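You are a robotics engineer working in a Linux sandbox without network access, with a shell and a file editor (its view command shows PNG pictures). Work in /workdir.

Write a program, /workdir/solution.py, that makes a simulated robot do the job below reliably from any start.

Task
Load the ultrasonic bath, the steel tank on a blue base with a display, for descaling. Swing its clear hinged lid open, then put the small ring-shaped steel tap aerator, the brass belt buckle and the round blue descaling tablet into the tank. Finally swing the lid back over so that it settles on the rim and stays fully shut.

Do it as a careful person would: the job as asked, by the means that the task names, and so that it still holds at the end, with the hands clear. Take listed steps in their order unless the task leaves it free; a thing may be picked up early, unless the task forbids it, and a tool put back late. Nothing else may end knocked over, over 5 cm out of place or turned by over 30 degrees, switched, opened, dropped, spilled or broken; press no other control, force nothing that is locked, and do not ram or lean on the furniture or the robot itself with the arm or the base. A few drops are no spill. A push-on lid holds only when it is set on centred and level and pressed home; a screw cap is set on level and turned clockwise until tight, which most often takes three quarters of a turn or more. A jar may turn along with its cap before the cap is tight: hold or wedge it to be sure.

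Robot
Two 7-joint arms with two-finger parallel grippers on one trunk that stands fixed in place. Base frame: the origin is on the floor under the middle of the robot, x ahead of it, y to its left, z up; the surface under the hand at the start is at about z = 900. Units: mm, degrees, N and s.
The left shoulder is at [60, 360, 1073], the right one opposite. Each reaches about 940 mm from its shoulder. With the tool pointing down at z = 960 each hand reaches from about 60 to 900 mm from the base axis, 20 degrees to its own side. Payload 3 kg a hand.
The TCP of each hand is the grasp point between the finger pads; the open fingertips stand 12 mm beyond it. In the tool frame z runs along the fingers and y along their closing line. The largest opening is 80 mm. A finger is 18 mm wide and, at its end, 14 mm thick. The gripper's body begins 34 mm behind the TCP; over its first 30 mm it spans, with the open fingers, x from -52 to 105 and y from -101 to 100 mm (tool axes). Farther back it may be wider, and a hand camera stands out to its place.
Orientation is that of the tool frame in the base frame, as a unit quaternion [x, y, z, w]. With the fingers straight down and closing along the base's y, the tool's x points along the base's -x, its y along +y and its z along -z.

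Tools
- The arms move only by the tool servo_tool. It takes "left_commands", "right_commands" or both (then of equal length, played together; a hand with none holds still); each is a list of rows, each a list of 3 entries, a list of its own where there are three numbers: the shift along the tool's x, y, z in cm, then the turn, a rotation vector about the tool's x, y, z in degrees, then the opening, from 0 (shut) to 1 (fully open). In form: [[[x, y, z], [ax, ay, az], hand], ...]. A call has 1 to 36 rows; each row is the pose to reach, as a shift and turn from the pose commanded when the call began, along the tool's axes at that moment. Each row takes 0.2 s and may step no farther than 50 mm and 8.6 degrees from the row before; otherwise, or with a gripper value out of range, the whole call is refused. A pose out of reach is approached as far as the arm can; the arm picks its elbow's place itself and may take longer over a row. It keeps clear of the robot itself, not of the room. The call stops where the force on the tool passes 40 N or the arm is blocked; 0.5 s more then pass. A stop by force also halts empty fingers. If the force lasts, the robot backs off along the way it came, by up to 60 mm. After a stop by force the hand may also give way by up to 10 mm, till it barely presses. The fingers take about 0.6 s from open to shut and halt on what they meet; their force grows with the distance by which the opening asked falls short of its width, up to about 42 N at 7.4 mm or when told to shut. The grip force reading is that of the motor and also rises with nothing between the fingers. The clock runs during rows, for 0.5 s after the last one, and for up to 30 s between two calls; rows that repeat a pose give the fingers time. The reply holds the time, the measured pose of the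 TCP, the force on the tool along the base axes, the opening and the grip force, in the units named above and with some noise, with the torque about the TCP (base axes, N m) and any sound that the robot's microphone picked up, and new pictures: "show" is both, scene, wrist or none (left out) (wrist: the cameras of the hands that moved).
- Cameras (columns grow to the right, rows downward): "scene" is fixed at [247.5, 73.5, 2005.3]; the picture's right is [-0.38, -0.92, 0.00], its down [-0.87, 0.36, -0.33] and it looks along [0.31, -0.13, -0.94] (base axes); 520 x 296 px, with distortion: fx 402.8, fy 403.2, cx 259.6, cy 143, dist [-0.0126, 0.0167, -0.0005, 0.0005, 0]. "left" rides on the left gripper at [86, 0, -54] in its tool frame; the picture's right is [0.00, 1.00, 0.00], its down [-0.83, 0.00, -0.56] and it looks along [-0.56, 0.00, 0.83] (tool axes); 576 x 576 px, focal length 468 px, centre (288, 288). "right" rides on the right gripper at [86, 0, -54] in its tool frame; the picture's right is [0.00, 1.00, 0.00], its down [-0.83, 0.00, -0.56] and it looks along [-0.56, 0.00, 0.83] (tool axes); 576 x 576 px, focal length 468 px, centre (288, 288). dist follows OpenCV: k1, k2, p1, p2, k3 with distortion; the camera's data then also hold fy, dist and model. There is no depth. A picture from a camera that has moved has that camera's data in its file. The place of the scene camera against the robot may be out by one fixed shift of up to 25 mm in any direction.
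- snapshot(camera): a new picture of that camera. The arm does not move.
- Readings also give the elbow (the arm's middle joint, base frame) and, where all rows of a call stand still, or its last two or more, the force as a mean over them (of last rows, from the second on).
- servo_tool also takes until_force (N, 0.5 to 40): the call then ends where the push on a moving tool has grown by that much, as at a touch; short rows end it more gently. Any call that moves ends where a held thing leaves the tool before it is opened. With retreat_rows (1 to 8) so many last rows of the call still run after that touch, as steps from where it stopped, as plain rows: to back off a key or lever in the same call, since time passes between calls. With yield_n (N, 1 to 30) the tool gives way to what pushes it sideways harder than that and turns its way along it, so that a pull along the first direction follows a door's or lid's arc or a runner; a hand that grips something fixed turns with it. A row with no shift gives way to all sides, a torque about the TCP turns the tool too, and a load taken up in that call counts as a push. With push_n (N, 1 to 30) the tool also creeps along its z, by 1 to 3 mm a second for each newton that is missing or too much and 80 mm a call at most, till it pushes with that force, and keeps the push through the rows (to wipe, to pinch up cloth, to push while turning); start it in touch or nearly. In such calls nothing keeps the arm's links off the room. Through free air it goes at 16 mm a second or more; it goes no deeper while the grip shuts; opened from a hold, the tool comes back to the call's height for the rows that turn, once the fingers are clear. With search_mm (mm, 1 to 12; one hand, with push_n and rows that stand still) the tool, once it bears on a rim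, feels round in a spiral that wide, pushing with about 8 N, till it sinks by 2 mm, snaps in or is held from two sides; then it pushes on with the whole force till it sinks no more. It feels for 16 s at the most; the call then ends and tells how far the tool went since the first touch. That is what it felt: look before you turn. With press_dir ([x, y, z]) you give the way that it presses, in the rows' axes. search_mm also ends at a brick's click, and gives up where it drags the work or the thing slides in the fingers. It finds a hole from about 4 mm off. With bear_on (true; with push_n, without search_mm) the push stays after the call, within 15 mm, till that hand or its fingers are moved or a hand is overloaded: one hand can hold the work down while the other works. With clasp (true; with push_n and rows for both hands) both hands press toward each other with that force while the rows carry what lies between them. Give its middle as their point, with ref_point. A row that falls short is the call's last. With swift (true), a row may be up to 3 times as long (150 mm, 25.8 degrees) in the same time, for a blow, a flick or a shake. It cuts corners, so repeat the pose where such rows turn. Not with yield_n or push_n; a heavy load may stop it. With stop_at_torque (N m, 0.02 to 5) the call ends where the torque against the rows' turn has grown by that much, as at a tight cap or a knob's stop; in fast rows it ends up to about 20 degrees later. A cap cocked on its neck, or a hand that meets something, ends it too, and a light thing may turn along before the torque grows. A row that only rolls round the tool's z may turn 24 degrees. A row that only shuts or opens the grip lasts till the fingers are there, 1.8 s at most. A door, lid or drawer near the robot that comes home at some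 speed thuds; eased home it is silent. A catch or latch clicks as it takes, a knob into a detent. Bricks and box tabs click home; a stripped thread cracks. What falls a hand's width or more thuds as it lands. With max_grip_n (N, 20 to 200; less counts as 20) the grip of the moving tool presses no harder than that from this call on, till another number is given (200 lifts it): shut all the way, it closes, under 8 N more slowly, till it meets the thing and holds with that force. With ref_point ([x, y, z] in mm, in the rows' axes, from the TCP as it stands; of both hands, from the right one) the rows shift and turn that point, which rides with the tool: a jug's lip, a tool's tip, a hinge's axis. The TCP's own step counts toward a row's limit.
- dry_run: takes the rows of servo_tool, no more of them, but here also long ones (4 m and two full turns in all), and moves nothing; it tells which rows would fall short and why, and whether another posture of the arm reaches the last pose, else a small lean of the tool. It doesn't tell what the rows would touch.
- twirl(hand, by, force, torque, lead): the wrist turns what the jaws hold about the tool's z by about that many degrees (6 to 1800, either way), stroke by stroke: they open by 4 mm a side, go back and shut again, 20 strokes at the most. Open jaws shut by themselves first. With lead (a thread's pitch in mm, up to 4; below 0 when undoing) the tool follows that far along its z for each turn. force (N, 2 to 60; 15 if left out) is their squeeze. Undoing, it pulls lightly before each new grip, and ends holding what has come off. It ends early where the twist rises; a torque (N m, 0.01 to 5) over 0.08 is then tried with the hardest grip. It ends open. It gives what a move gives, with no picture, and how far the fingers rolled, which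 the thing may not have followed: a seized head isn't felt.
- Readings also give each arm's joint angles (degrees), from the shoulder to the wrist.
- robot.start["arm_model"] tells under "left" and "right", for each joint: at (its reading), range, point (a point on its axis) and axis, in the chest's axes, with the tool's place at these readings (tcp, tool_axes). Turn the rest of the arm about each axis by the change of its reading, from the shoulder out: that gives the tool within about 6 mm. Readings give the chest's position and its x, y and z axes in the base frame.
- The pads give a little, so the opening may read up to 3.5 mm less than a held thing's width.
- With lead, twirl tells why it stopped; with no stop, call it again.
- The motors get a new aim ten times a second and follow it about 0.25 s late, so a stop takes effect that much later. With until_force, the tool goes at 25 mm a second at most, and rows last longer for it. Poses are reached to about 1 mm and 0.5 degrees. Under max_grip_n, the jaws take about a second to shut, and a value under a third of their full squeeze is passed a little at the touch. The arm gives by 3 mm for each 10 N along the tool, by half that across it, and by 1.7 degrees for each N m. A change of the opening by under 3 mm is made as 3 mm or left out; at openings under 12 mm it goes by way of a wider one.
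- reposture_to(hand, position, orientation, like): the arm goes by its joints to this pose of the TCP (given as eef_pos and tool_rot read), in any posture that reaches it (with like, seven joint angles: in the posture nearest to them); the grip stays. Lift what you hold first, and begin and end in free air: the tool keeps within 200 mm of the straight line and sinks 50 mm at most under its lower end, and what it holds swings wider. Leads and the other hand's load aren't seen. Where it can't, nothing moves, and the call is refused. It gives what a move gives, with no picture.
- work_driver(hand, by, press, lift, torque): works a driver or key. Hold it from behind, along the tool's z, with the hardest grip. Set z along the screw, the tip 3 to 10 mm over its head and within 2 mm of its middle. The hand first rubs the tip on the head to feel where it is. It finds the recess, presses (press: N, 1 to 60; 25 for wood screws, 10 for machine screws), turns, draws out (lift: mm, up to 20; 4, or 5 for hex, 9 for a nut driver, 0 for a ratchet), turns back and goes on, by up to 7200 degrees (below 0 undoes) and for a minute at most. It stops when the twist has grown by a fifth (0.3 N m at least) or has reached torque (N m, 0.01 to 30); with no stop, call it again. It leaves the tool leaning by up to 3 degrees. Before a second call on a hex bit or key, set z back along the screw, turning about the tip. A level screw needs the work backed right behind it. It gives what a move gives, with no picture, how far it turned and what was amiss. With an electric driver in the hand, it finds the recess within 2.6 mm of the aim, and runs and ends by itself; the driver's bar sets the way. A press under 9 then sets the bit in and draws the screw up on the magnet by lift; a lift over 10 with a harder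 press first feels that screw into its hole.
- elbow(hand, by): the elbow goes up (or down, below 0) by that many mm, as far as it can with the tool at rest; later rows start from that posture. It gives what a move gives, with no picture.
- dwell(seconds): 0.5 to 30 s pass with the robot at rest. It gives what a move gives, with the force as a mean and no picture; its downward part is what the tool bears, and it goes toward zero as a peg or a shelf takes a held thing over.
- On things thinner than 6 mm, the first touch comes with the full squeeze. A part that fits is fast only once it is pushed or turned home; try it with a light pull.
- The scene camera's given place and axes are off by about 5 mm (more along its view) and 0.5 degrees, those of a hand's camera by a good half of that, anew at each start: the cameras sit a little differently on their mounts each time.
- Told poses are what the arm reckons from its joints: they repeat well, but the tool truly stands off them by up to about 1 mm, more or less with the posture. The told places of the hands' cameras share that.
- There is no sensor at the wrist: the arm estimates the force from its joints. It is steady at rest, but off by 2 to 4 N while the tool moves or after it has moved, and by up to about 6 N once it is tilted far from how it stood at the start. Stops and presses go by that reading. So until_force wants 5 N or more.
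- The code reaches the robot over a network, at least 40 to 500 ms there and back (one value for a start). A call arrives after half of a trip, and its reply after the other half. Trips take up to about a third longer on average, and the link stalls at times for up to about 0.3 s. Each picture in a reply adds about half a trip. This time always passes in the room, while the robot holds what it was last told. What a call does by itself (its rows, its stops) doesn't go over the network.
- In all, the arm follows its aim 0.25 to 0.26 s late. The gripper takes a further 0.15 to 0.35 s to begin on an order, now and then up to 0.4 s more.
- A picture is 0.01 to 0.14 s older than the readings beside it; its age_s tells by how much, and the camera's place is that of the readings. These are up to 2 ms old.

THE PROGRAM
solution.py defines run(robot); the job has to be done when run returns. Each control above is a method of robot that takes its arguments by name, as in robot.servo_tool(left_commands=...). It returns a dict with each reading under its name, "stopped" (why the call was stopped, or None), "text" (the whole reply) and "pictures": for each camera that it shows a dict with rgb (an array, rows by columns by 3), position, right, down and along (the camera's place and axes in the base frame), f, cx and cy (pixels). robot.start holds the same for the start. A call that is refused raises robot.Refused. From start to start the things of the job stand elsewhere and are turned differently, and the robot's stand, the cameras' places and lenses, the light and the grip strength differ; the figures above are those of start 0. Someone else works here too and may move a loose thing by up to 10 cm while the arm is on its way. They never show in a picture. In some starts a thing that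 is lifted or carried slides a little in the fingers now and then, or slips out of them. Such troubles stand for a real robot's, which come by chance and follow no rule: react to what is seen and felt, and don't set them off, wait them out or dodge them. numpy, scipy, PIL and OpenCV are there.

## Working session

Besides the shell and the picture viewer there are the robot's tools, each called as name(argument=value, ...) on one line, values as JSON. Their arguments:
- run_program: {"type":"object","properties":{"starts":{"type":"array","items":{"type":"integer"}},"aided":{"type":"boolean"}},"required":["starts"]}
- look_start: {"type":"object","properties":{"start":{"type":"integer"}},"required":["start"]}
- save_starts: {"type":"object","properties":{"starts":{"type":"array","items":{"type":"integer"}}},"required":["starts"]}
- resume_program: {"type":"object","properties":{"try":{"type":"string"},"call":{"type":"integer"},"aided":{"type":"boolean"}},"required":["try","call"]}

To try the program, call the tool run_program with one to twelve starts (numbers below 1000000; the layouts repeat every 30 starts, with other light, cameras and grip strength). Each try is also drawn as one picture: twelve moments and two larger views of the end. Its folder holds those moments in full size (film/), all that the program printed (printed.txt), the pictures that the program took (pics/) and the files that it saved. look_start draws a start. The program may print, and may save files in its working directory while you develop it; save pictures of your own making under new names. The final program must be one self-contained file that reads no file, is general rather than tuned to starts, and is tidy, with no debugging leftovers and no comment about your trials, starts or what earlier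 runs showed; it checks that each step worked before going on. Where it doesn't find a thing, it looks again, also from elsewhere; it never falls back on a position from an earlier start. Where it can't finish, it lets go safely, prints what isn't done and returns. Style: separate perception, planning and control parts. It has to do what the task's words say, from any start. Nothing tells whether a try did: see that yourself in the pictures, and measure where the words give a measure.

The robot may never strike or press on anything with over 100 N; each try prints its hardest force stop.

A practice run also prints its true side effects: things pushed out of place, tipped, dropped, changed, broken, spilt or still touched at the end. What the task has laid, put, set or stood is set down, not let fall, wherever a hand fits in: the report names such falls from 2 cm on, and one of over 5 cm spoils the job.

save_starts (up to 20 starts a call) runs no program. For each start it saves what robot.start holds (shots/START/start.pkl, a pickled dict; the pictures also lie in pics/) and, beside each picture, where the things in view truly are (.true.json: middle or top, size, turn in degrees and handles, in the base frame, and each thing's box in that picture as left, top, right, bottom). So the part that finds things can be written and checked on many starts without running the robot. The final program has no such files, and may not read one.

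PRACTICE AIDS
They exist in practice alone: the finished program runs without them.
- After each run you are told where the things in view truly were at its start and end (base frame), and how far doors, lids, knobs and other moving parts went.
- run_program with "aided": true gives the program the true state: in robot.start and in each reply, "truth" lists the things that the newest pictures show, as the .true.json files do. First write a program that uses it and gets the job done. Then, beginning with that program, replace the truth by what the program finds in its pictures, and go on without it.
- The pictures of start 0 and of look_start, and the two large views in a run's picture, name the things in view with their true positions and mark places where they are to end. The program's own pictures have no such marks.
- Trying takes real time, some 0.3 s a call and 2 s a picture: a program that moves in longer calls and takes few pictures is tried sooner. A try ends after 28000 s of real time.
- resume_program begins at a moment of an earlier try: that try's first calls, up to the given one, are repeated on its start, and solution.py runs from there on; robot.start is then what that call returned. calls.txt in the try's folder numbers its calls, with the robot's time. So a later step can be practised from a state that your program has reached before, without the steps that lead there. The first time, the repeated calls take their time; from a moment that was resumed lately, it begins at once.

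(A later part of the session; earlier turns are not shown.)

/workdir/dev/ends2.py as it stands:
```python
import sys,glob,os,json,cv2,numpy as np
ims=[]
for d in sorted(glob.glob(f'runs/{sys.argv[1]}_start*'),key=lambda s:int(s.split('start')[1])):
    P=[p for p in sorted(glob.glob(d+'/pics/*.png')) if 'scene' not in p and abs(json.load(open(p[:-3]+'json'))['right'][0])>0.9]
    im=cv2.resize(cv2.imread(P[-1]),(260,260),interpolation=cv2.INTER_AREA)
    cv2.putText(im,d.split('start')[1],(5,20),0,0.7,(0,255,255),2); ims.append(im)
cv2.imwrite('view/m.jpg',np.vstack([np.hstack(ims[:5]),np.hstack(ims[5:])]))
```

View /workdir/view/m.jpg

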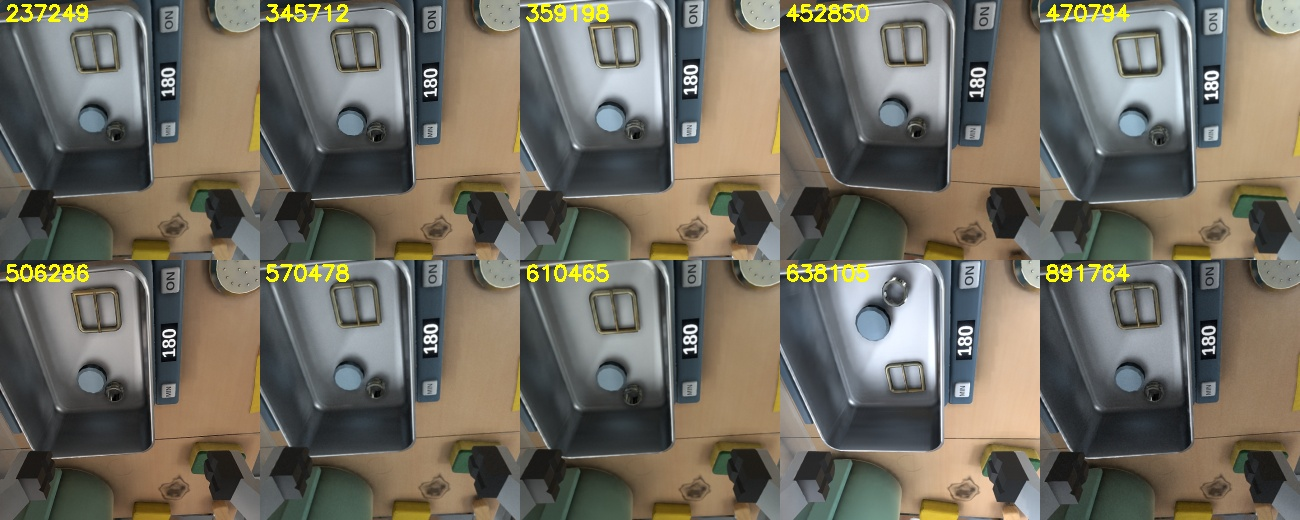

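run_program(starts=[111749,306236,122154,333027,849110,736583,34511,392412,236569,261511])

```text
start 111749: the program ran to its end; ended at 352 s after 141 calls; force stops 0; side effects: none; picture: runs/046_start111749/film.png
truly, at the start (base frame, mm): ultrasonic bath lid middle [745.0, 80.0, 1041.0], turned to -0.0 degrees (shut 0.0, open 105.0); tap aerator middle [386.0, 275.0, 908.0], turned -50.0 degrees; ultrasonic bath top [750.0, 80.0, 954.0], turned -90.0 degrees; brass belt buckle middle [585.0, 107.0, 904.0], turned 32.0 degrees; descaling tablet middle [300.0, -194.0, 908.0], turned -48.0 degrees
truly, at the end (base frame, mm): ultrasonic bath lid middle [740.0, 83.0, 1041.0], turned to -0.0 degrees (shut 0.0, open 105.0); brass belt buckle middle [730.0, 37.0, 958.0], turned 91.0 degrees; descaling tablet middle [752.0, 116.0, 962.0], turned -47.0 degrees; wind-up torch crank middle [568.0, -558.0, 966.0], turned to 0.0 degrees (shut 0.0, open 360.0); sponge middle [550.0, 350.0, 916.0]; battery tester button middle [576.0, -334.0, 927.0], slid to -0.0 (shut 0.0, open 3.0); wind-up torch switch switch middle [609.0, -501.0, 941.0], turned to -0.0 degrees (shut 0.0, open 20.0); battery tester middle [610.0, -360.0, 919.0], turned -90.0 degrees; wind-up torch middle [601.0, -535.0, 920.0], turned -104.0 degrees; battery charger refresh button middle [575.0, -200.0, 925.0], slid to -0.0 (shut 0.0, open 3.0); yellow duster middle [387.0, 119.0, 901.0], its own corners [[256.0, 235.0, 901.0], [268.0, -4.0, 901.0], [510.0, 6.0, 901.0], [498.0, 245.0, 901.0]], 100% lying open
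truly, parts that move: ultrasonic bath lid turns from 0 (shut) to 105 (open) degrees: -0 at the start, -0 to 101.5 on the way, -0 at the end; battery charger refresh button slides from 0 (shut) to 3 (open) mm: -0 at the start, -0 to -0 on the way, -0 at the end; battery tester button slides from 0 (shut) to 3 (open) mm: -0 at the start, -0 to -0 on the way, -0 at the end; wind-up torch switch switch turns from 0 (shut) to 20 (open) degrees: -0 at the start, -0 to -0 on the way, -0 at the end; ultrasonic bath time button slides from 0 (shut) to 3 (open) mm: -0 at the start, -0 to -0 on the way, -0 at the end; ultrasonic bath start button slides from 0 (shut) to 3 (open) mm: -0 at the start, -0 to -0 on the way, -0 at the end; left top drawer slides from 0 (shut) to 380 (open) mm: 0 at the start, 0 to 0 on the way, 0 at the end; tea towel holder bottom arm turns from 0 (shut) to 80 (open) degrees: 8 at the start, 8 to 8 on the way, 8 at the end
The bath is loaded and its lid is shut.

start 306236: the program ran to its end; ended at 278 s after 134 calls; force stops 0; side effects: none; picture: runs/046_start306236/film.png
truly, at the start (base frame, mm): ultrasonic bath lid middle [745.0, 80.0, 1041.0], turned to -0.0 degrees (shut 0.0, open 105.0); tap aerator middle [542.0, 212.0, 908.0], turned -8.0 degrees; ultrasonic bath top [750.0, 80.0, 954.0], turned -90.0 degrees; brass belt buckle middle [607.0, 259.0, 904.0], turned -178.0 degrees; descaling tablet middle [355.0, -166.0, 908.0], turned 94.0 degrees; battery charger refresh button middle [575.0, -200.0, 925.0], slid to -0.0 (shut 0.0, open 3.0); ultrasonic bath start button middle [652.0, 10.0, 946.0], slid to -0.0 (shut 0.0, open 3.0); battery charger middle [630.0, -200.0, 918.0], turned -90.0 degrees
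truly, at the end (base frame, mm): ultrasonic bath lid middle [743.0, 78.0, 1041.0], turned to -0.0 degrees (shut 0.0, open 105.0); ultrasonic bath top [748.0, 78.0, 954.0], turned -90.0 degrees; brass belt buckle middle [731.0, 31.0, 958.0], turned 89.0 degrees; descaling tablet middle [750.0, 113.0, 962.0], turned 97.0 degrees; wind-up torch crank middle [568.0, -558.0, 966.0], turned to 0.0 degrees (shut 0.0, open 360.0); sponge middle [550.0, 350.0, 916.0]; battery tester button middle [576.0, -334.0, 927.0], slid to -0.0 (shut 0.0, open 3.0); wind-up torch switch switch middle [609.0, -501.0, 941.0], turned to -0.0 degrees (shut 0.0, open 20.0); battery tester middle [610.0, -360.0, 919.0], turned -90.0 degrees; wind-up torch middle [601.0, -535.0, 920.0], turned -104.0 degrees; battery charger refresh button middle [575.0, -200.0, 925.0], slid to -0.0 (shut 0.0, open 3.0); yellow duster middle [387.0, 119.0, 901.0], its own corners [[256.0, 235.0, 901.0], [268.0, -4.0, 901.0], [510.0, 6.0, 901.0], [498.0, 245.0, 901.0]], 100% lying open
truly, parts that move: ultrasonic bath lid turns from 0 (shut) to 105 (open) degrees: -0 at the start, -0 to 102.1 on the way, -0 at the end; battery charger refresh button slides from 0 (shut) to 3 (open) mm: -0 at the start, -0 to -0 on the way, -0 at the end; ultrasonic bath start button slides from 0 (shut) to 3 (open) mm: -0 at the start, -0 to -0 on the way, -0 at the end; battery tester button slides from 0 (shut) to 3 (open) mm: -0 at the start, -0 to -0 on the way, -0 at the end; wind-up torch crank turns from 0 (shut) to 360 (open) degrees: 0 at the start, 0 to 0 on the way, 0 at the end; wind-up torch switch switch turns from 0 (shut) to 20 (open) degrees: -0 at the start, -0 to -0 on the way, -0 at the end; ultrasonic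 bath time button slides from 0 (shut) to 3 (open) mm: -0 at the start, -0 to -0 on the way, -0 at the end; left top drawer slides from 0 (shut) to 380 (open) mm: 0 at the start, 0 to 0 on the way, 0 at the end
The bath is loaded and its lid is shut.

start 122154: the program ran to its end; ended at 296 s after 144 calls; force stops 0; side effects: none; picture: runs/046_start122154/film.png
truly, at the start (base frame, mm): ultrasonic bath lid middle [695.0, 80.0, 1041.0], turned to -0.0 degrees (shut 0.0, open 105.0); tap aerator middle [505.0, 282.0, 908.0], turned -109.0 degrees; ultrasonic bath top [700.0, 80.0, 954.0], turned -90.0 degrees; brass belt buckle middle [566.0, 242.0, 904.0], turned -104.0 degrees; descaling tablet middle [235.0, -139.0, 908.0], turned 170.0 degrees; crank washer crank middle [840.0, 449.0, 1057.0], turned to 0.0 degrees (shut 0.0, open 360.0); ultrasonic bath time button middle [602.0, 150.0, 946.0], slid to -0.0 (shut 0.0, open 3.0); sponge middle [500.0, 350.0, 916.0]; ultrasonic bath start button middle [602.0, 10.0, 946.0], slid to -0.0 (shut 0.0, open 3.0); battery charger refresh button middle [525.0, -200.0, 925.0], slid to -0.0 (shut 0.0, open 3.0)
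truly, at the end (base frame, mm): ultrasonic bath lid middle [693.0, 79.0, 1041.0], turned to -0.0 degrees (shut 0.0, open 105.0); tap aerator middle [672.0, 135.0, 962.0], turned -23.0 degrees; brass belt buckle middle [680.0, 31.0, 958.0], turned 177.0 degrees; descaling tablet middle [701.0, 113.0, 962.0], turned 173.0 degrees; wind-up torch crank middle [517.0, -558.0, 966.0], turned to 0.0 degrees (shut 0.0, open 360.0); sponge middle [500.0, 350.0, 916.0]; battery tester button middle [526.0, -334.0, 927.0], slid to -0.0 (shut 0.0, open 3.0); wind-up torch switch switch middle [559.0, -501.0, 941.0], turned to -0.0 degrees (shut 0.0, open 20.0); battery tester middle [560.0, -360.0, 919.0], turned -90.0 degrees; wind-up torch middle [551.0, -535.0, 920.0], turned -104.0 degrees; battery charger refresh button middle [525.0, -200.0, 925.0], slid to -0.0 (shut 0.0, open 3.0); battery charger middle [580.0, -200.0, 918.0], turned -90.0 degrees; ultrasonic bath time button middle [601.0, 150.0, 946.0], slid to -0.0 (shut 0.0, open 3.0)
truly, parts that move: ultrasonic bath lid turns from 0 (shut) to 105 (open) degrees: -0 at the start, -0 to 101.5 on the way, -0 at the end; crank washer crank turns from 0 (shut) to 360 (open) degrees: 0 at the start, 0 to 0 on the way, 0 at the end; ultrasonic bath time button slides from 0 (shut) to 3 (open) mm: -0 at the start, -0 to -0 on the way, -0 at the end; ultrasonic bath start button slides from 0 (shut) to 3 (open) mm: -0 at the start, -0 to -0 on the way, -0 at the end; battery charger refresh button slides from 0 (shut) to 3 (open) mm: -0 at the start, -0 to -0 on the way, -0 at the end; battery tester button slides from 0 (shut) to 3 (open) mm: -0 at the start, -0 to -0 on the way, -0 at the end; wind-up torch switch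 switch turns from 0 (shut) to 20 (open) degrees: -0 at the start, -0 to -0 on the way, -0 at the end; left top drawer slides from 0 (shut) to 380 (open) mm: 0 at the start, 0 to 0 on the way, 0 at the end
The bath is loaded and its lid is shut.

start 333027: the program ran to its end; ended at 323 s after 136 calls; force stops 0; side effects: none; picture: runs/046_start333027/film.png
truly, at the start (base frame, mm): ultrasonic bath lid middle [745.0, 80.0, 1041.0], turned to -0.0 degrees (shut 0.0, open 105.0); tap aerator middle [728.0, 233.0, 908.0], turned -39.0 degrees; ultrasonic bath top [750.0, 80.0, 954.0], turned -90.0 degrees; brass belt buckle middle [547.0, 121.0, 904.0], turned -108.0 degrees; descaling tablet middle [451.0, -273.0, 908.0], turned 100.0 degrees; battery charger refresh button middle [575.0, -200.0, 925.0], slid to -0.0 (shut 0.0, open 3.0)
truly, at the end (base frame, mm): ultrasonic bath lid middle [738.0, 78.0, 1041.0], turned to -0.0 degrees (shut 0.0, open 105.0); ultrasonic bath top [743.0, 77.0, 954.0], turned -91.0 degrees; brass belt buckle middle [727.0, 29.0, 958.0], turned -92.0 degrees; descaling tablet middle [749.0, 118.0, 962.0], turned 104.0 degrees; wind-up torch crank middle [567.0, -558.0, 966.0], turned to 0.0 degrees (shut 0.0, open 360.0); sponge middle [550.0, 350.0, 916.0]; battery tester button middle [576.0, -334.0, 927.0], slid to -0.0 (shut 0.0, open 3.0); wind-up torch switch switch middle [609.0, -501.0, 941.0], turned to -0.0 degrees (shut 0.0, open 20.0); battery tester middle [610.0, -360.0, 919.0], turned -90.0 degrees; wind-up torch middle [601.0, -535.0, 920.0], turned -104.0 degrees; battery charger refresh button middle [575.0, -200.0, 925.0], slid to -0.0 (shut 0.0, open 3.0); yellow duster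 middle [387.0, 118.0, 901.0], its own corners [[256.0, 235.0, 901.0], [268.0, -4.0, 901.0], [510.0, 6.0, 901.0], [498.0, 245.0, 901.0]], 100% lying open
truly, parts that move: ultrasonic bath lid turns from 0 (shut) to 105 (open) degrees: -0 at the start, -0 to 101.3 on the way, -0 at the end; battery charger refresh button slides from 0 (shut) to 3 (open) mm: -0 at the start, -0 to -0 on the way, -0 at the end; battery tester button slides from 0 (shut) to 3 (open) mm: -0 at the start, -0 to -0 on the way, -0 at the end; wind-up torch crank turns from 0 (shut) to 360 (open) degrees: 0 at the start, 0 to 0 on the way, 0 at the end; wind-up torch switch switch turns from 0 (shut) to 20 (open) degrees: -0 at the start, -0 to -0 on the way, -0 at the end; ultrasonic bath time button slides from 0 (shut) to 3 (open) mm: -0 at the start, -0 to -0 on the way, -0 at the end; ultrasonic bath start button slides from 0 (shut) to 3 (open) mm: -0 at the start, -0 to -0 on the way, -0 at the end; left top drawer slides from 0 (shut) to 380 (open) mm: 0 at the start, 0 to 0 on the way, 0 at the end
The descaling tablet slipped out of the fingers.
The bath is loaded and its lid is shut.

start 849110: the program ran to its end; ended at 270 s after 117 calls; force stops 0; side effects: none; picture: runs/046_start849110/film.png
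truly, at the start (base frame, mm): ultrasonic bath lid middle [695.0, 80.0, 1041.0], turned to -0.0 degrees (shut 0.0, open 105.0); tap aerator middle [419.0, 264.0, 908.0], turned -151.0 degrees; ultrasonic bath top [700.0, 80.0, 954.0], turned -90.0 degrees; brass belt buckle middle [633.0, 269.0, 904.0], turned 124.0 degrees; descaling tablet middle [370.0, -279.0, 908.0], turned -168.0 degrees; sponge middle [500.0, 350.0, 916.0]; ultrasonic bath time button middle [602.0, 150.0, 946.0], slid to -0.0 (shut 0.0, open 3.0)
truly, at the end (base frame, mm): ultrasonic bath lid middle [691.0, 81.0, 1041.0], turned to -0.0 degrees (shut 0.0, open 105.0); tap aerator middle [671.0, 136.0, 962.0], turned 112.0 degrees; brass belt buckle middle [681.0, 34.0, 958.0], turned 180.0 degrees; descaling tablet middle [699.0, 113.0, 962.0], turned -168.0 degrees; wind-up torch crank middle [517.0, -558.0, 966.0], turned to 0.0 degrees (shut 0.0, open 360.0); sponge middle [500.0, 350.0, 916.0]; battery tester button middle [526.0, -334.0, 927.0], slid to -0.0 (shut 0.0, open 3.0); wind-up torch switch switch middle [559.0, -501.0, 941.0], turned to -0.0 degrees (shut 0.0, open 20.0); nail brush middle [460.0, 560.0, 917.0], turned -75.0 degrees; battery tester middle [560.0, -360.0, 919.0], turned -90.0 degrees; wind-up torch middle [551.0, -535.0, 920.0], turned -104.0 degrees; battery charger refresh button middle [525.0, -200.0, 925.0], slid to -0.0 (shut 0.0, open 3.0); battery charger middle [580.0, -200.0, 918.0], turned -90.0 degrees; ultrasonic bath time button middle [598.0, 150.0, 946.0], slid to -0.0 (shut 0.0, open 3.0); yellow sponge middle [640.0, 560.0, 916.0]
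truly, parts that move: ultrasonic bath lid turns from 0 (shut) to 105 (open) degrees: -0 at the start, -0 to 101.3 on the way, -0 at the end; ultrasonic bath time button slides from 0 (shut) to 3 (open) mm: -0 at the start, -0 to -0 on the way, -0 at the end; battery charger refresh button slides from 0 (shut) to 3 (open) mm: -0 at the start, -0 to -0 on the way, -0 at the end; battery tester button slides from 0 (shut) to 3 (open) mm: -0 at the start, -0 to -0 on the way, -0 at the end; wind-up torch crank turns from 0 (shut) to 360 (open) degrees: 0 at the start, 0 to 0 on the way, 0 at the end; wind-up torch switch switch turns from 0 (shut) to 20 (open) degrees: -0 at the start, -0 to -0 on the way, -0 at the end; ultrasonic bath start button slides from 0 (shut) to 3 (open) mm: -0 at the start, -0 to -0 on the way, -0 at the end; tea towel holder bottom arm turns from 0 (shut) to 80 (open) degrees: 8 at the start, 8 to 8 on the way, 8 at the end
The bath is loaded and its lid is shut.

start 736583: the program ran to its end; ended at 277 s after 113 calls; force stops 0; side effects: none; picture: runs/046_start736583/film.png
truly, at the start (base frame, mm): ultrasonic bath lid middle [745.0, -20.0, 1041.0], turned to -0.0 degrees (shut 0.0, open 105.0); tap aerator middle [589.0, 88.0, 908.0], turned 93.0 degrees; ultrasonic bath top [750.0, -20.0, 954.0], turned -90.0 degrees; brass belt buckle middle [566.0, 18.0, 904.0], turned -156.0 degrees; descaling tablet middle [478.0, -267.0, 908.0], turned 40.0 degrees
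truly, at the end (base frame, mm): ultrasonic bath lid middle [743.0, -20.0, 1041.0], turned to -0.0 degrees (shut 0.0, open 105.0); tap aerator middle [726.0, 44.0, 962.0], turned 92.0 degrees; ultrasonic bath top [748.0, -20.0, 954.0], turned -90.0 degrees; brass belt buckle middle [733.0, -68.0, 958.0], turned 180.0 degrees; descaling tablet middle [751.0, 13.0, 962.0], turned 40.0 degrees; battery tester button middle [576.0, -434.0, 927.0], slid to -0.0 (shut 0.0, open 3.0); battery charger refresh button middle [575.0, -300.0, 925.0], slid to -0.0 (shut 0.0, open 3.0); sponge middle [550.0, 250.0, 916.0]; battery tester middle [610.0, -460.0, 919.0], turned -90.0 degrees; wind-up torch crank middle [567.0, -658.0, 966.0], turned to 0.0 degrees (shut 0.0, open 360.0); battery charger middle [630.0, -300.0, 918.0], turned -90.0 degrees; wind-up torch switch switch middle [609.0, -601.0, 941.0], turned to -0.0 degrees (shut 0.0, open 20.0)
truly, parts that move: ultrasonic bath lid turns from 0 (shut) to 105 (open) degrees: -0 at the start, -0 to 101.6 on the way, -0 at the end; battery charger refresh button slides from 0 (shut) to 3 (open) mm: -0 at the start, -0 to -0 on the way, -0 at the end; ultrasonic bath time button slides from 0 (shut) to 3 (open) mm: -0 at the start, -0 to -0 on the way, -0 at the end; ultrasonic bath start button slides from 0 (shut) to 3 (open) mm: -0 at the start, -0 to -0 on the way, -0 at the end; tea towel holder bottom arm turns from 0 (shut) to 80 (open) degrees: 8 at the start, 8 to 8 on the way, 8 at the end; crank washer crank turns from 0 (shut) to 360 (open) degrees: 0 at the start, 0 to 0 on the way, 0 at the end; battery tester button slides from 0 (shut) to 3 (open) mm: -0 at the start, -0 to -0 on the way, -0 at the end;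 wind-up torch crank turns from 0 (shut) to 360 (open) degrees: 0 at the start, 0 to 0 on the way, 0 at the end
The bath is loaded and its lid is shut.

start 34511: the program ran to its end; ended at 261 s after 119 calls; force stops 0; side effects: none; picture: runs/046_start34511/film.png
truly, at the start (base frame, mm): ultrasonic bath lid middle [695.0, 80.0, 1041.0], turned to -0.0 degrees (shut 0.0, open 105.0); tap aerator middle [575.0, 269.0, 908.0], turned 41.0 degrees; ultrasonic bath top [700.0, 80.0, 954.0], turned -90.0 degrees; brass belt buckle middle [452.0, -110.0, 904.0], turned -79.0 degrees; descaling tablet middle [405.0, -247.0, 908.0], turned 108.0 degrees; ultrasonic bath time button middle [602.0, 150.0, 946.0], slid to -0.0 (shut 0.0, open 3.0); sponge middle [500.0, 350.0, 916.0]; crank washer crank middle [840.0, 449.0, 1057.0], turned to 0.0 degrees (shut 0.0, open 360.0)
truly, at the end (base frame, mm): ultrasonic bath lid middle [694.0, 75.0, 1041.0], turned to -0.0 degrees (shut 0.0, open 105.0); ultrasonic bath top [699.0, 75.0, 954.0], turned -91.0 degrees; brass belt buckle middle [682.0, 29.0, 958.0], turned -93.0 degrees; descaling tablet middle [701.0, 108.0, 962.0], turned 106.0 degrees; wind-up torch crank middle [517.0, -558.0, 966.0], turned to 0.0 degrees (shut 0.0, open 360.0); sponge middle [500.0, 350.0, 916.0]; battery tester button middle [526.0, -334.0, 927.0], slid to -0.0 (shut 0.0, open 3.0); wind-up torch switch switch middle [559.0, -501.0, 941.0], turned to -0.0 degrees (shut 0.0, open 20.0); battery tester middle [560.0, -360.0, 919.0], turned -90.0 degrees; wind-up torch middle [551.0, -535.0, 920.0], turned -104.0 degrees; battery charger refresh button middle [525.0, -200.0, 925.0], slid to -0.0 (shut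 0.0, open 3.0); battery charger middle [580.0, -200.0, 918.0], turned -90.0 degrees; yellow sponge middle [640.0, 560.0, 916.0]; ultrasonic bath time button middle [602.0, 147.0, 946.0], slid to -0.0 (shut 0.0, open 3.0)
truly, parts that move: ultrasonic bath lid turns from 0 (shut) to 105 (open) degrees: -0 at the start, -0 to 101.2 on the way, -0 at the end; ultrasonic bath time button slides from 0 (shut) to 3 (open) mm: -0 at the start, -0 to -0 on the way, -0 at the end; crank washer crank turns from 0 (shut) to 360 (open) degrees: 0 at the start, 0 to 0 on the way, 0 at the end; battery charger refresh button slides from 0 (shut) to 3 (open) mm: -0 at the start, -0 to -0 on the way, -0 at the end; battery tester button slides from 0 (shut) to 3 (open) mm: -0 at the start, -0 to -0 on the way, -0 at the end; wind-up torch switch switch turns from 0 (shut) to 20 (open) degrees: -0 at the start, -0 to -0 on the way, -0 at the end; ultrasonic bath start button slides from 0 (shut) to 3 (open) mm: -0 at the start, -0 to -0 on the way, -0 at the end; left top drawer slides from 0 (shut) to 380 (open) mm: 0 at the start, 0 to 0 on the way, 0 at the end
The bath is loaded and its lid is shut.

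start 392412: the program ran to its end; ended at 283 s after 115 calls; force stops 0; side effects: none; picture: runs/046_start392412/film.png
truly, at the start (base frame, mm): ultrasonic bath lid middle [745.0, -20.0, 1041.0], turned to -0.0 degrees (shut 0.0, open 105.0); tap aerator middle [598.0, 126.0, 908.0], turned 140.0 degrees; brass belt buckle middle [378.0, -148.0, 904.0], turned -151.0 degrees; descaling tablet middle [463.0, -251.0, 908.0], turned -139.0 degrees
truly, at the end (base frame, mm): ultrasonic bath lid middle [743.0, -20.0, 1041.0], turned to -0.0 degrees (shut 0.0, open 105.0); tap aerator middle [725.0, 40.0, 962.0], turned 52.0 degrees; ultrasonic bath top [748.0, -20.0, 954.0], turned -90.0 degrees; brass belt buckle middle [732.0, -61.0, 958.0], turned -90.0 degrees; descaling tablet middle [751.0, 14.0, 962.0], turned -139.0 degrees; nail brush middle [510.0, 460.0, 917.0], turned -75.0 degrees; battery tester button middle [576.0, -434.0, 927.0], slid to -0.0 (shut 0.0, open 3.0); battery charger refresh button middle [575.0, -300.0, 925.0], slid to -0.0 (shut 0.0, open 3.0); sponge middle [550.0, 250.0, 916.0]; battery tester middle [610.0, -460.0, 919.0], turned -90.0 degrees; wind-up torch crank middle [567.0, -658.0, 966.0], turned to 0.0 degrees (shut 0.0, open 360.0); battery charger middle [630.0, -300.0, 918.0], turned -90.0 degrees; wind-up torch switch switch middle [609.0, -601.0, 941.0], turned to -0.0 degrees (shut 0.0, open 20.0)
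truly, parts that move: ultrasonic bath lid turns from 0 (shut) to 105 (open) degrees: -0 at the start, -0 to 101.1 on the way, -0 at the end; battery charger refresh button slides from 0 (shut) to 3 (open) mm: -0 at the start, -0 to -0 on the way, -0 at the end; ultrasonic bath start button slides from 0 (shut) to 3 (open) mm: -0 at the start, -0 to -0 on the way, -0 at the end; ultrasonic bath time button slides from 0 (shut) to 3 (open) mm: -0 at the start, -0 to -0 on the way, -0 at the end; crank washer crank turns from 0 (shut) to 360 (open) degrees: 0 at the start, 0 to 0 on the way, 0 at the end; battery tester button slides from 0 (shut) to 3 (open) mm: -0 at the start, -0 to -0 on the way, -0 at the end; left top drawer slides from 0 (shut) to 380 (open) mm: 0 at the start, 0 to 0 on the way, 0 at the end; wind-up torch crank turns from 0 (shut) to 360 (open) degrees: 0 at the start, 0 to 0 on the way, 0 at the end
The bath is loaded and its lid is shut.

start 236569: the program ran to its end; ended at 283 s after 119 calls; force stops 0; side effects: none; picture: runs/046_start236569/film.png
truly, at the start (base frame, mm): ultrasonic bath lid middle [745.0, 80.0, 1041.0], turned to -0.0 degrees (shut 0.0, open 105.0); tap aerator middle [539.0, 183.0, 908.0], turned 153.0 degrees; brass belt buckle middle [677.0, 282.0, 904.0], turned -174.0 degrees; descaling tablet middle [403.0, -128.0, 908.0], turned -70.0 degrees
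truly, at the end (base frame, mm): ultrasonic bath lid middle [744.0, 76.0, 1041.0], turned to -0.0 degrees (shut 0.0, open 105.0); tap aerator middle [724.0, 132.0, 962.0], turned 156.0 degrees; ultrasonic bath top [749.0, 75.0, 954.0], turned -91.0 degrees; brass belt buckle middle [733.0, 27.0, 958.0], turned -92.0 degrees; descaling tablet middle [753.0, 112.0, 962.0], turned -69.0 degrees; wind-up torch crank middle [568.0, -558.0, 966.0], turned to 0.0 degrees (shut 0.0, open 360.0); sponge middle [550.0, 350.0, 916.0]; battery tester button middle [576.0, -334.0, 927.0], slid to -0.0 (shut 0.0, open 3.0); nail brush middle [510.0, 560.0, 917.0], turned -75.0 degrees; wind-up torch switch switch middle [609.0, -501.0, 941.0], turned to -0.0 degrees (shut 0.0, open 20.0); battery tester middle [610.0, -360.0, 919.0], turned -90.0 degrees; wind-up torch middle [601.0, -535.0, 920.0], turned -104.0 degrees; battery charger refresh button middle [575.0, -200.0, 925.0], slid to -0.0 (shut 0.0, open 3.0); yellow duster middle [387.0, 119.0, 901.0], its own corners [[256.0, 235.0, 901.0], [268.0, -4.0, 901.0], [510.0, 6.0, 901.0], [498.0, 245.0, 901.0]], 100% lying open
truly, parts that move: ultrasonic bath lid turns from 0 (shut) to 105 (open) degrees: -0 at the start, -0 to 100.9 on the way, -0 at the end; battery charger refresh button slides from 0 (shut) to 3 (open) mm: -0 at the start, -0 to -0 on the way, -0 at the end; battery tester button slides from 0 (shut) to 3 (open) mm: -0 at the start, -0 to -0 on the way, -0 at the end; wind-up torch switch switch turns from 0 (shut) to 20 (open) degrees: -0 at the start, -0 to -0 on the way, -0 at the end; ultrasonic bath time button slides from 0 (shut) to 3 (open) mm: -0 at the start, -0 to -0 on the way, -0 at the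 end; ultrasonic bath start button slides from 0 (shut) to 3 (open) mm: -0 at the start, -0 to -0 on the way, -0 at the end; left top drawer slides from 0 (shut) to 380 (open) mm: 0 at the start, 0 to 0 on the way, 0 at the end; crank washer crank turns from 0 (shut) to 360 (open) degrees: 0 at the start, 0 to 0 on the way, 0 at the end
The bath is loaded and its lid is shut.

start 261511: the program ran to its end; ended at 260 s after 118 calls; force stops 0; side effects: none; picture: runs/046_start261511/film.png
truly, at the start (base frame, mm): ultrasonic bath lid middle [745.0, 80.0, 1041.0], turned to -0.0 degrees (shut 0.0, open 105.0); tap aerator middle [466.0, 269.0, 908.0], turned -39.0 degrees; ultrasonic bath top [750.0, 80.0, 954.0], turned -90.0 degrees; brass belt buckle middle [559.0, 162.0, 904.0], turned 18.0 degrees; descaling tablet middle [339.0, -128.0, 908.0], turned 134.0 degrees
truly, at the end (base frame, mm): ultrasonic bath lid middle [740.0, 78.0, 1041.0], turned to -0.0 degrees (shut 0.0, open 105.0); ultrasonic bath top [746.0, 78.0, 954.0], turned -90.0 degrees; brass belt buckle middle [731.0, 32.0, 958.0], turned -2.0 degrees; descaling tablet middle [750.0, 110.0, 962.0], turned 134.0 degrees; wind-up torch crank middle [568.0, -558.0, 966.0], turned to 0.0 degrees (shut 0.0, open 360.0); sponge middle [550.0, 350.0, 916.0]; battery tester button middle [576.0, -334.0, 927.0], slid to -0.0 (shut 0.0, open 3.0); wind-up torch switch switch middle [609.0, -501.0, 941.0], turned to -0.0 degrees (shut 0.0, open 20.0); battery tester middle [610.0, -360.0, 919.0], turned -90.0 degrees; wind-up torch middle [601.0, -535.0, 920.0], turned -104.0 degrees; battery charger refresh button middle [575.0, -200.0, 925.0], slid to -0.0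 (shut 0.0, open 3.0); yellow duster middle [387.0, 119.0, 901.0], its own corners [[256.0, 235.0, 901.0], [268.0, -4.0, 901.0], [510.0, 6.0, 901.0], [498.0, 245.0, 901.0]], 100% lying open
truly, parts that move: ultrasonic bath lid turns from 0 (shut) to 105 (open) degrees: -0 at the start, -0 to 101.6 on the way, -0 at the end; battery charger refresh button slides from 0 (shut) to 3 (open) mm: -0 at the start, -0 to -0 on the way, -0 at the end; battery tester button slides from 0 (shut) to 3 (open) mm: -0 at the start, -0 to -0 on the way, -0 at the end; wind-up torch crank turns from 0 (shut) to 360 (open) degrees: 0 at the start, 0 to 0 on the way, 0 at the end; wind-up torch switch switch turns from 0 (shut) to 20 (open) degrees: -0 at the start, -0 to -0 on the way, -0 at the end; ultrasonic bath time button slides from 0 (shut) to 3 (open) mm: -0 at the start, -0 to -0 on the way, -0 at the end; ultrasonic bath start button slides from 0 (shut) to 3 (open) mm: -0 at the start, -0 to -0 on the way, -0 at the end; left top drawer slides from 0 (shut) to 380 (open) mm: 0 at the start, 0 to 0 on the way, 0 at the end
The bath is loaded and its lid is shut.
```

```bash
cd /workdir && python dev/ends2.py 046; cmp solution.py final_v3.py && cmp solution.py runs/046_start261511/solution.py && echo same; grep -l slipped runs/04[456]_*/printed.txt | xargs grep -H slipped
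```

```text
same
runs/044_start11901/printed.txt:The belt buckle slipped out of the fingers.
runs/044_start636405/printed.txt:The belt buckle slipped out of the fingers.
runs/045_start470794/printed.txt:The belt buckle slipped out of the fingers.
runs/045_start638105/printed.txt:The belt buckle slipped out of the fingers.
runs/046_start333027/printed.txt:The descaling tablet slipped out of the fingers.
```

View /workdir/view/m.jpg

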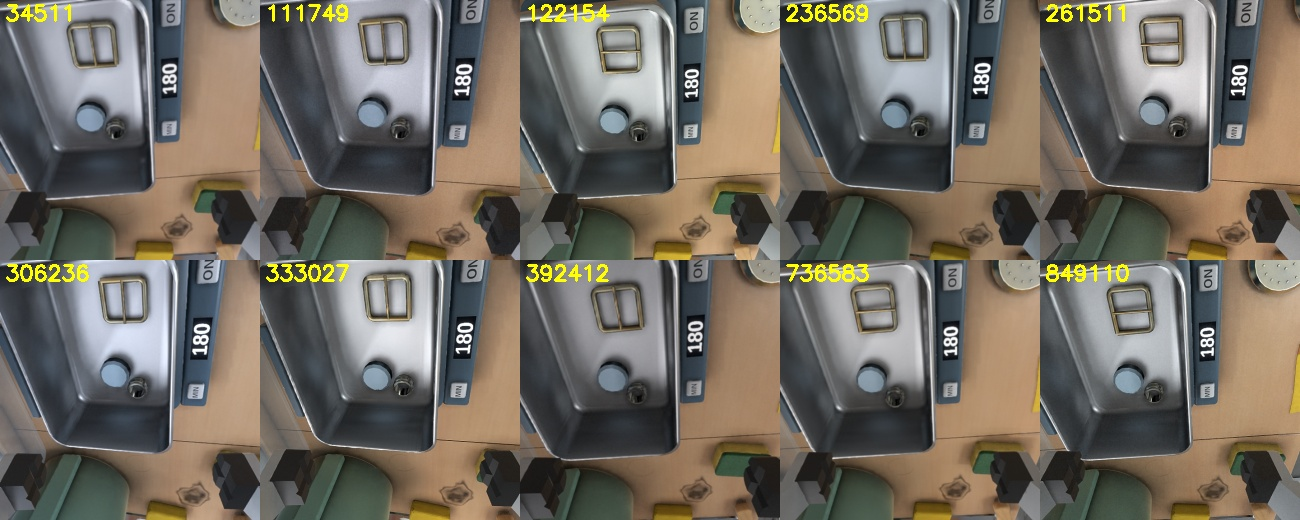

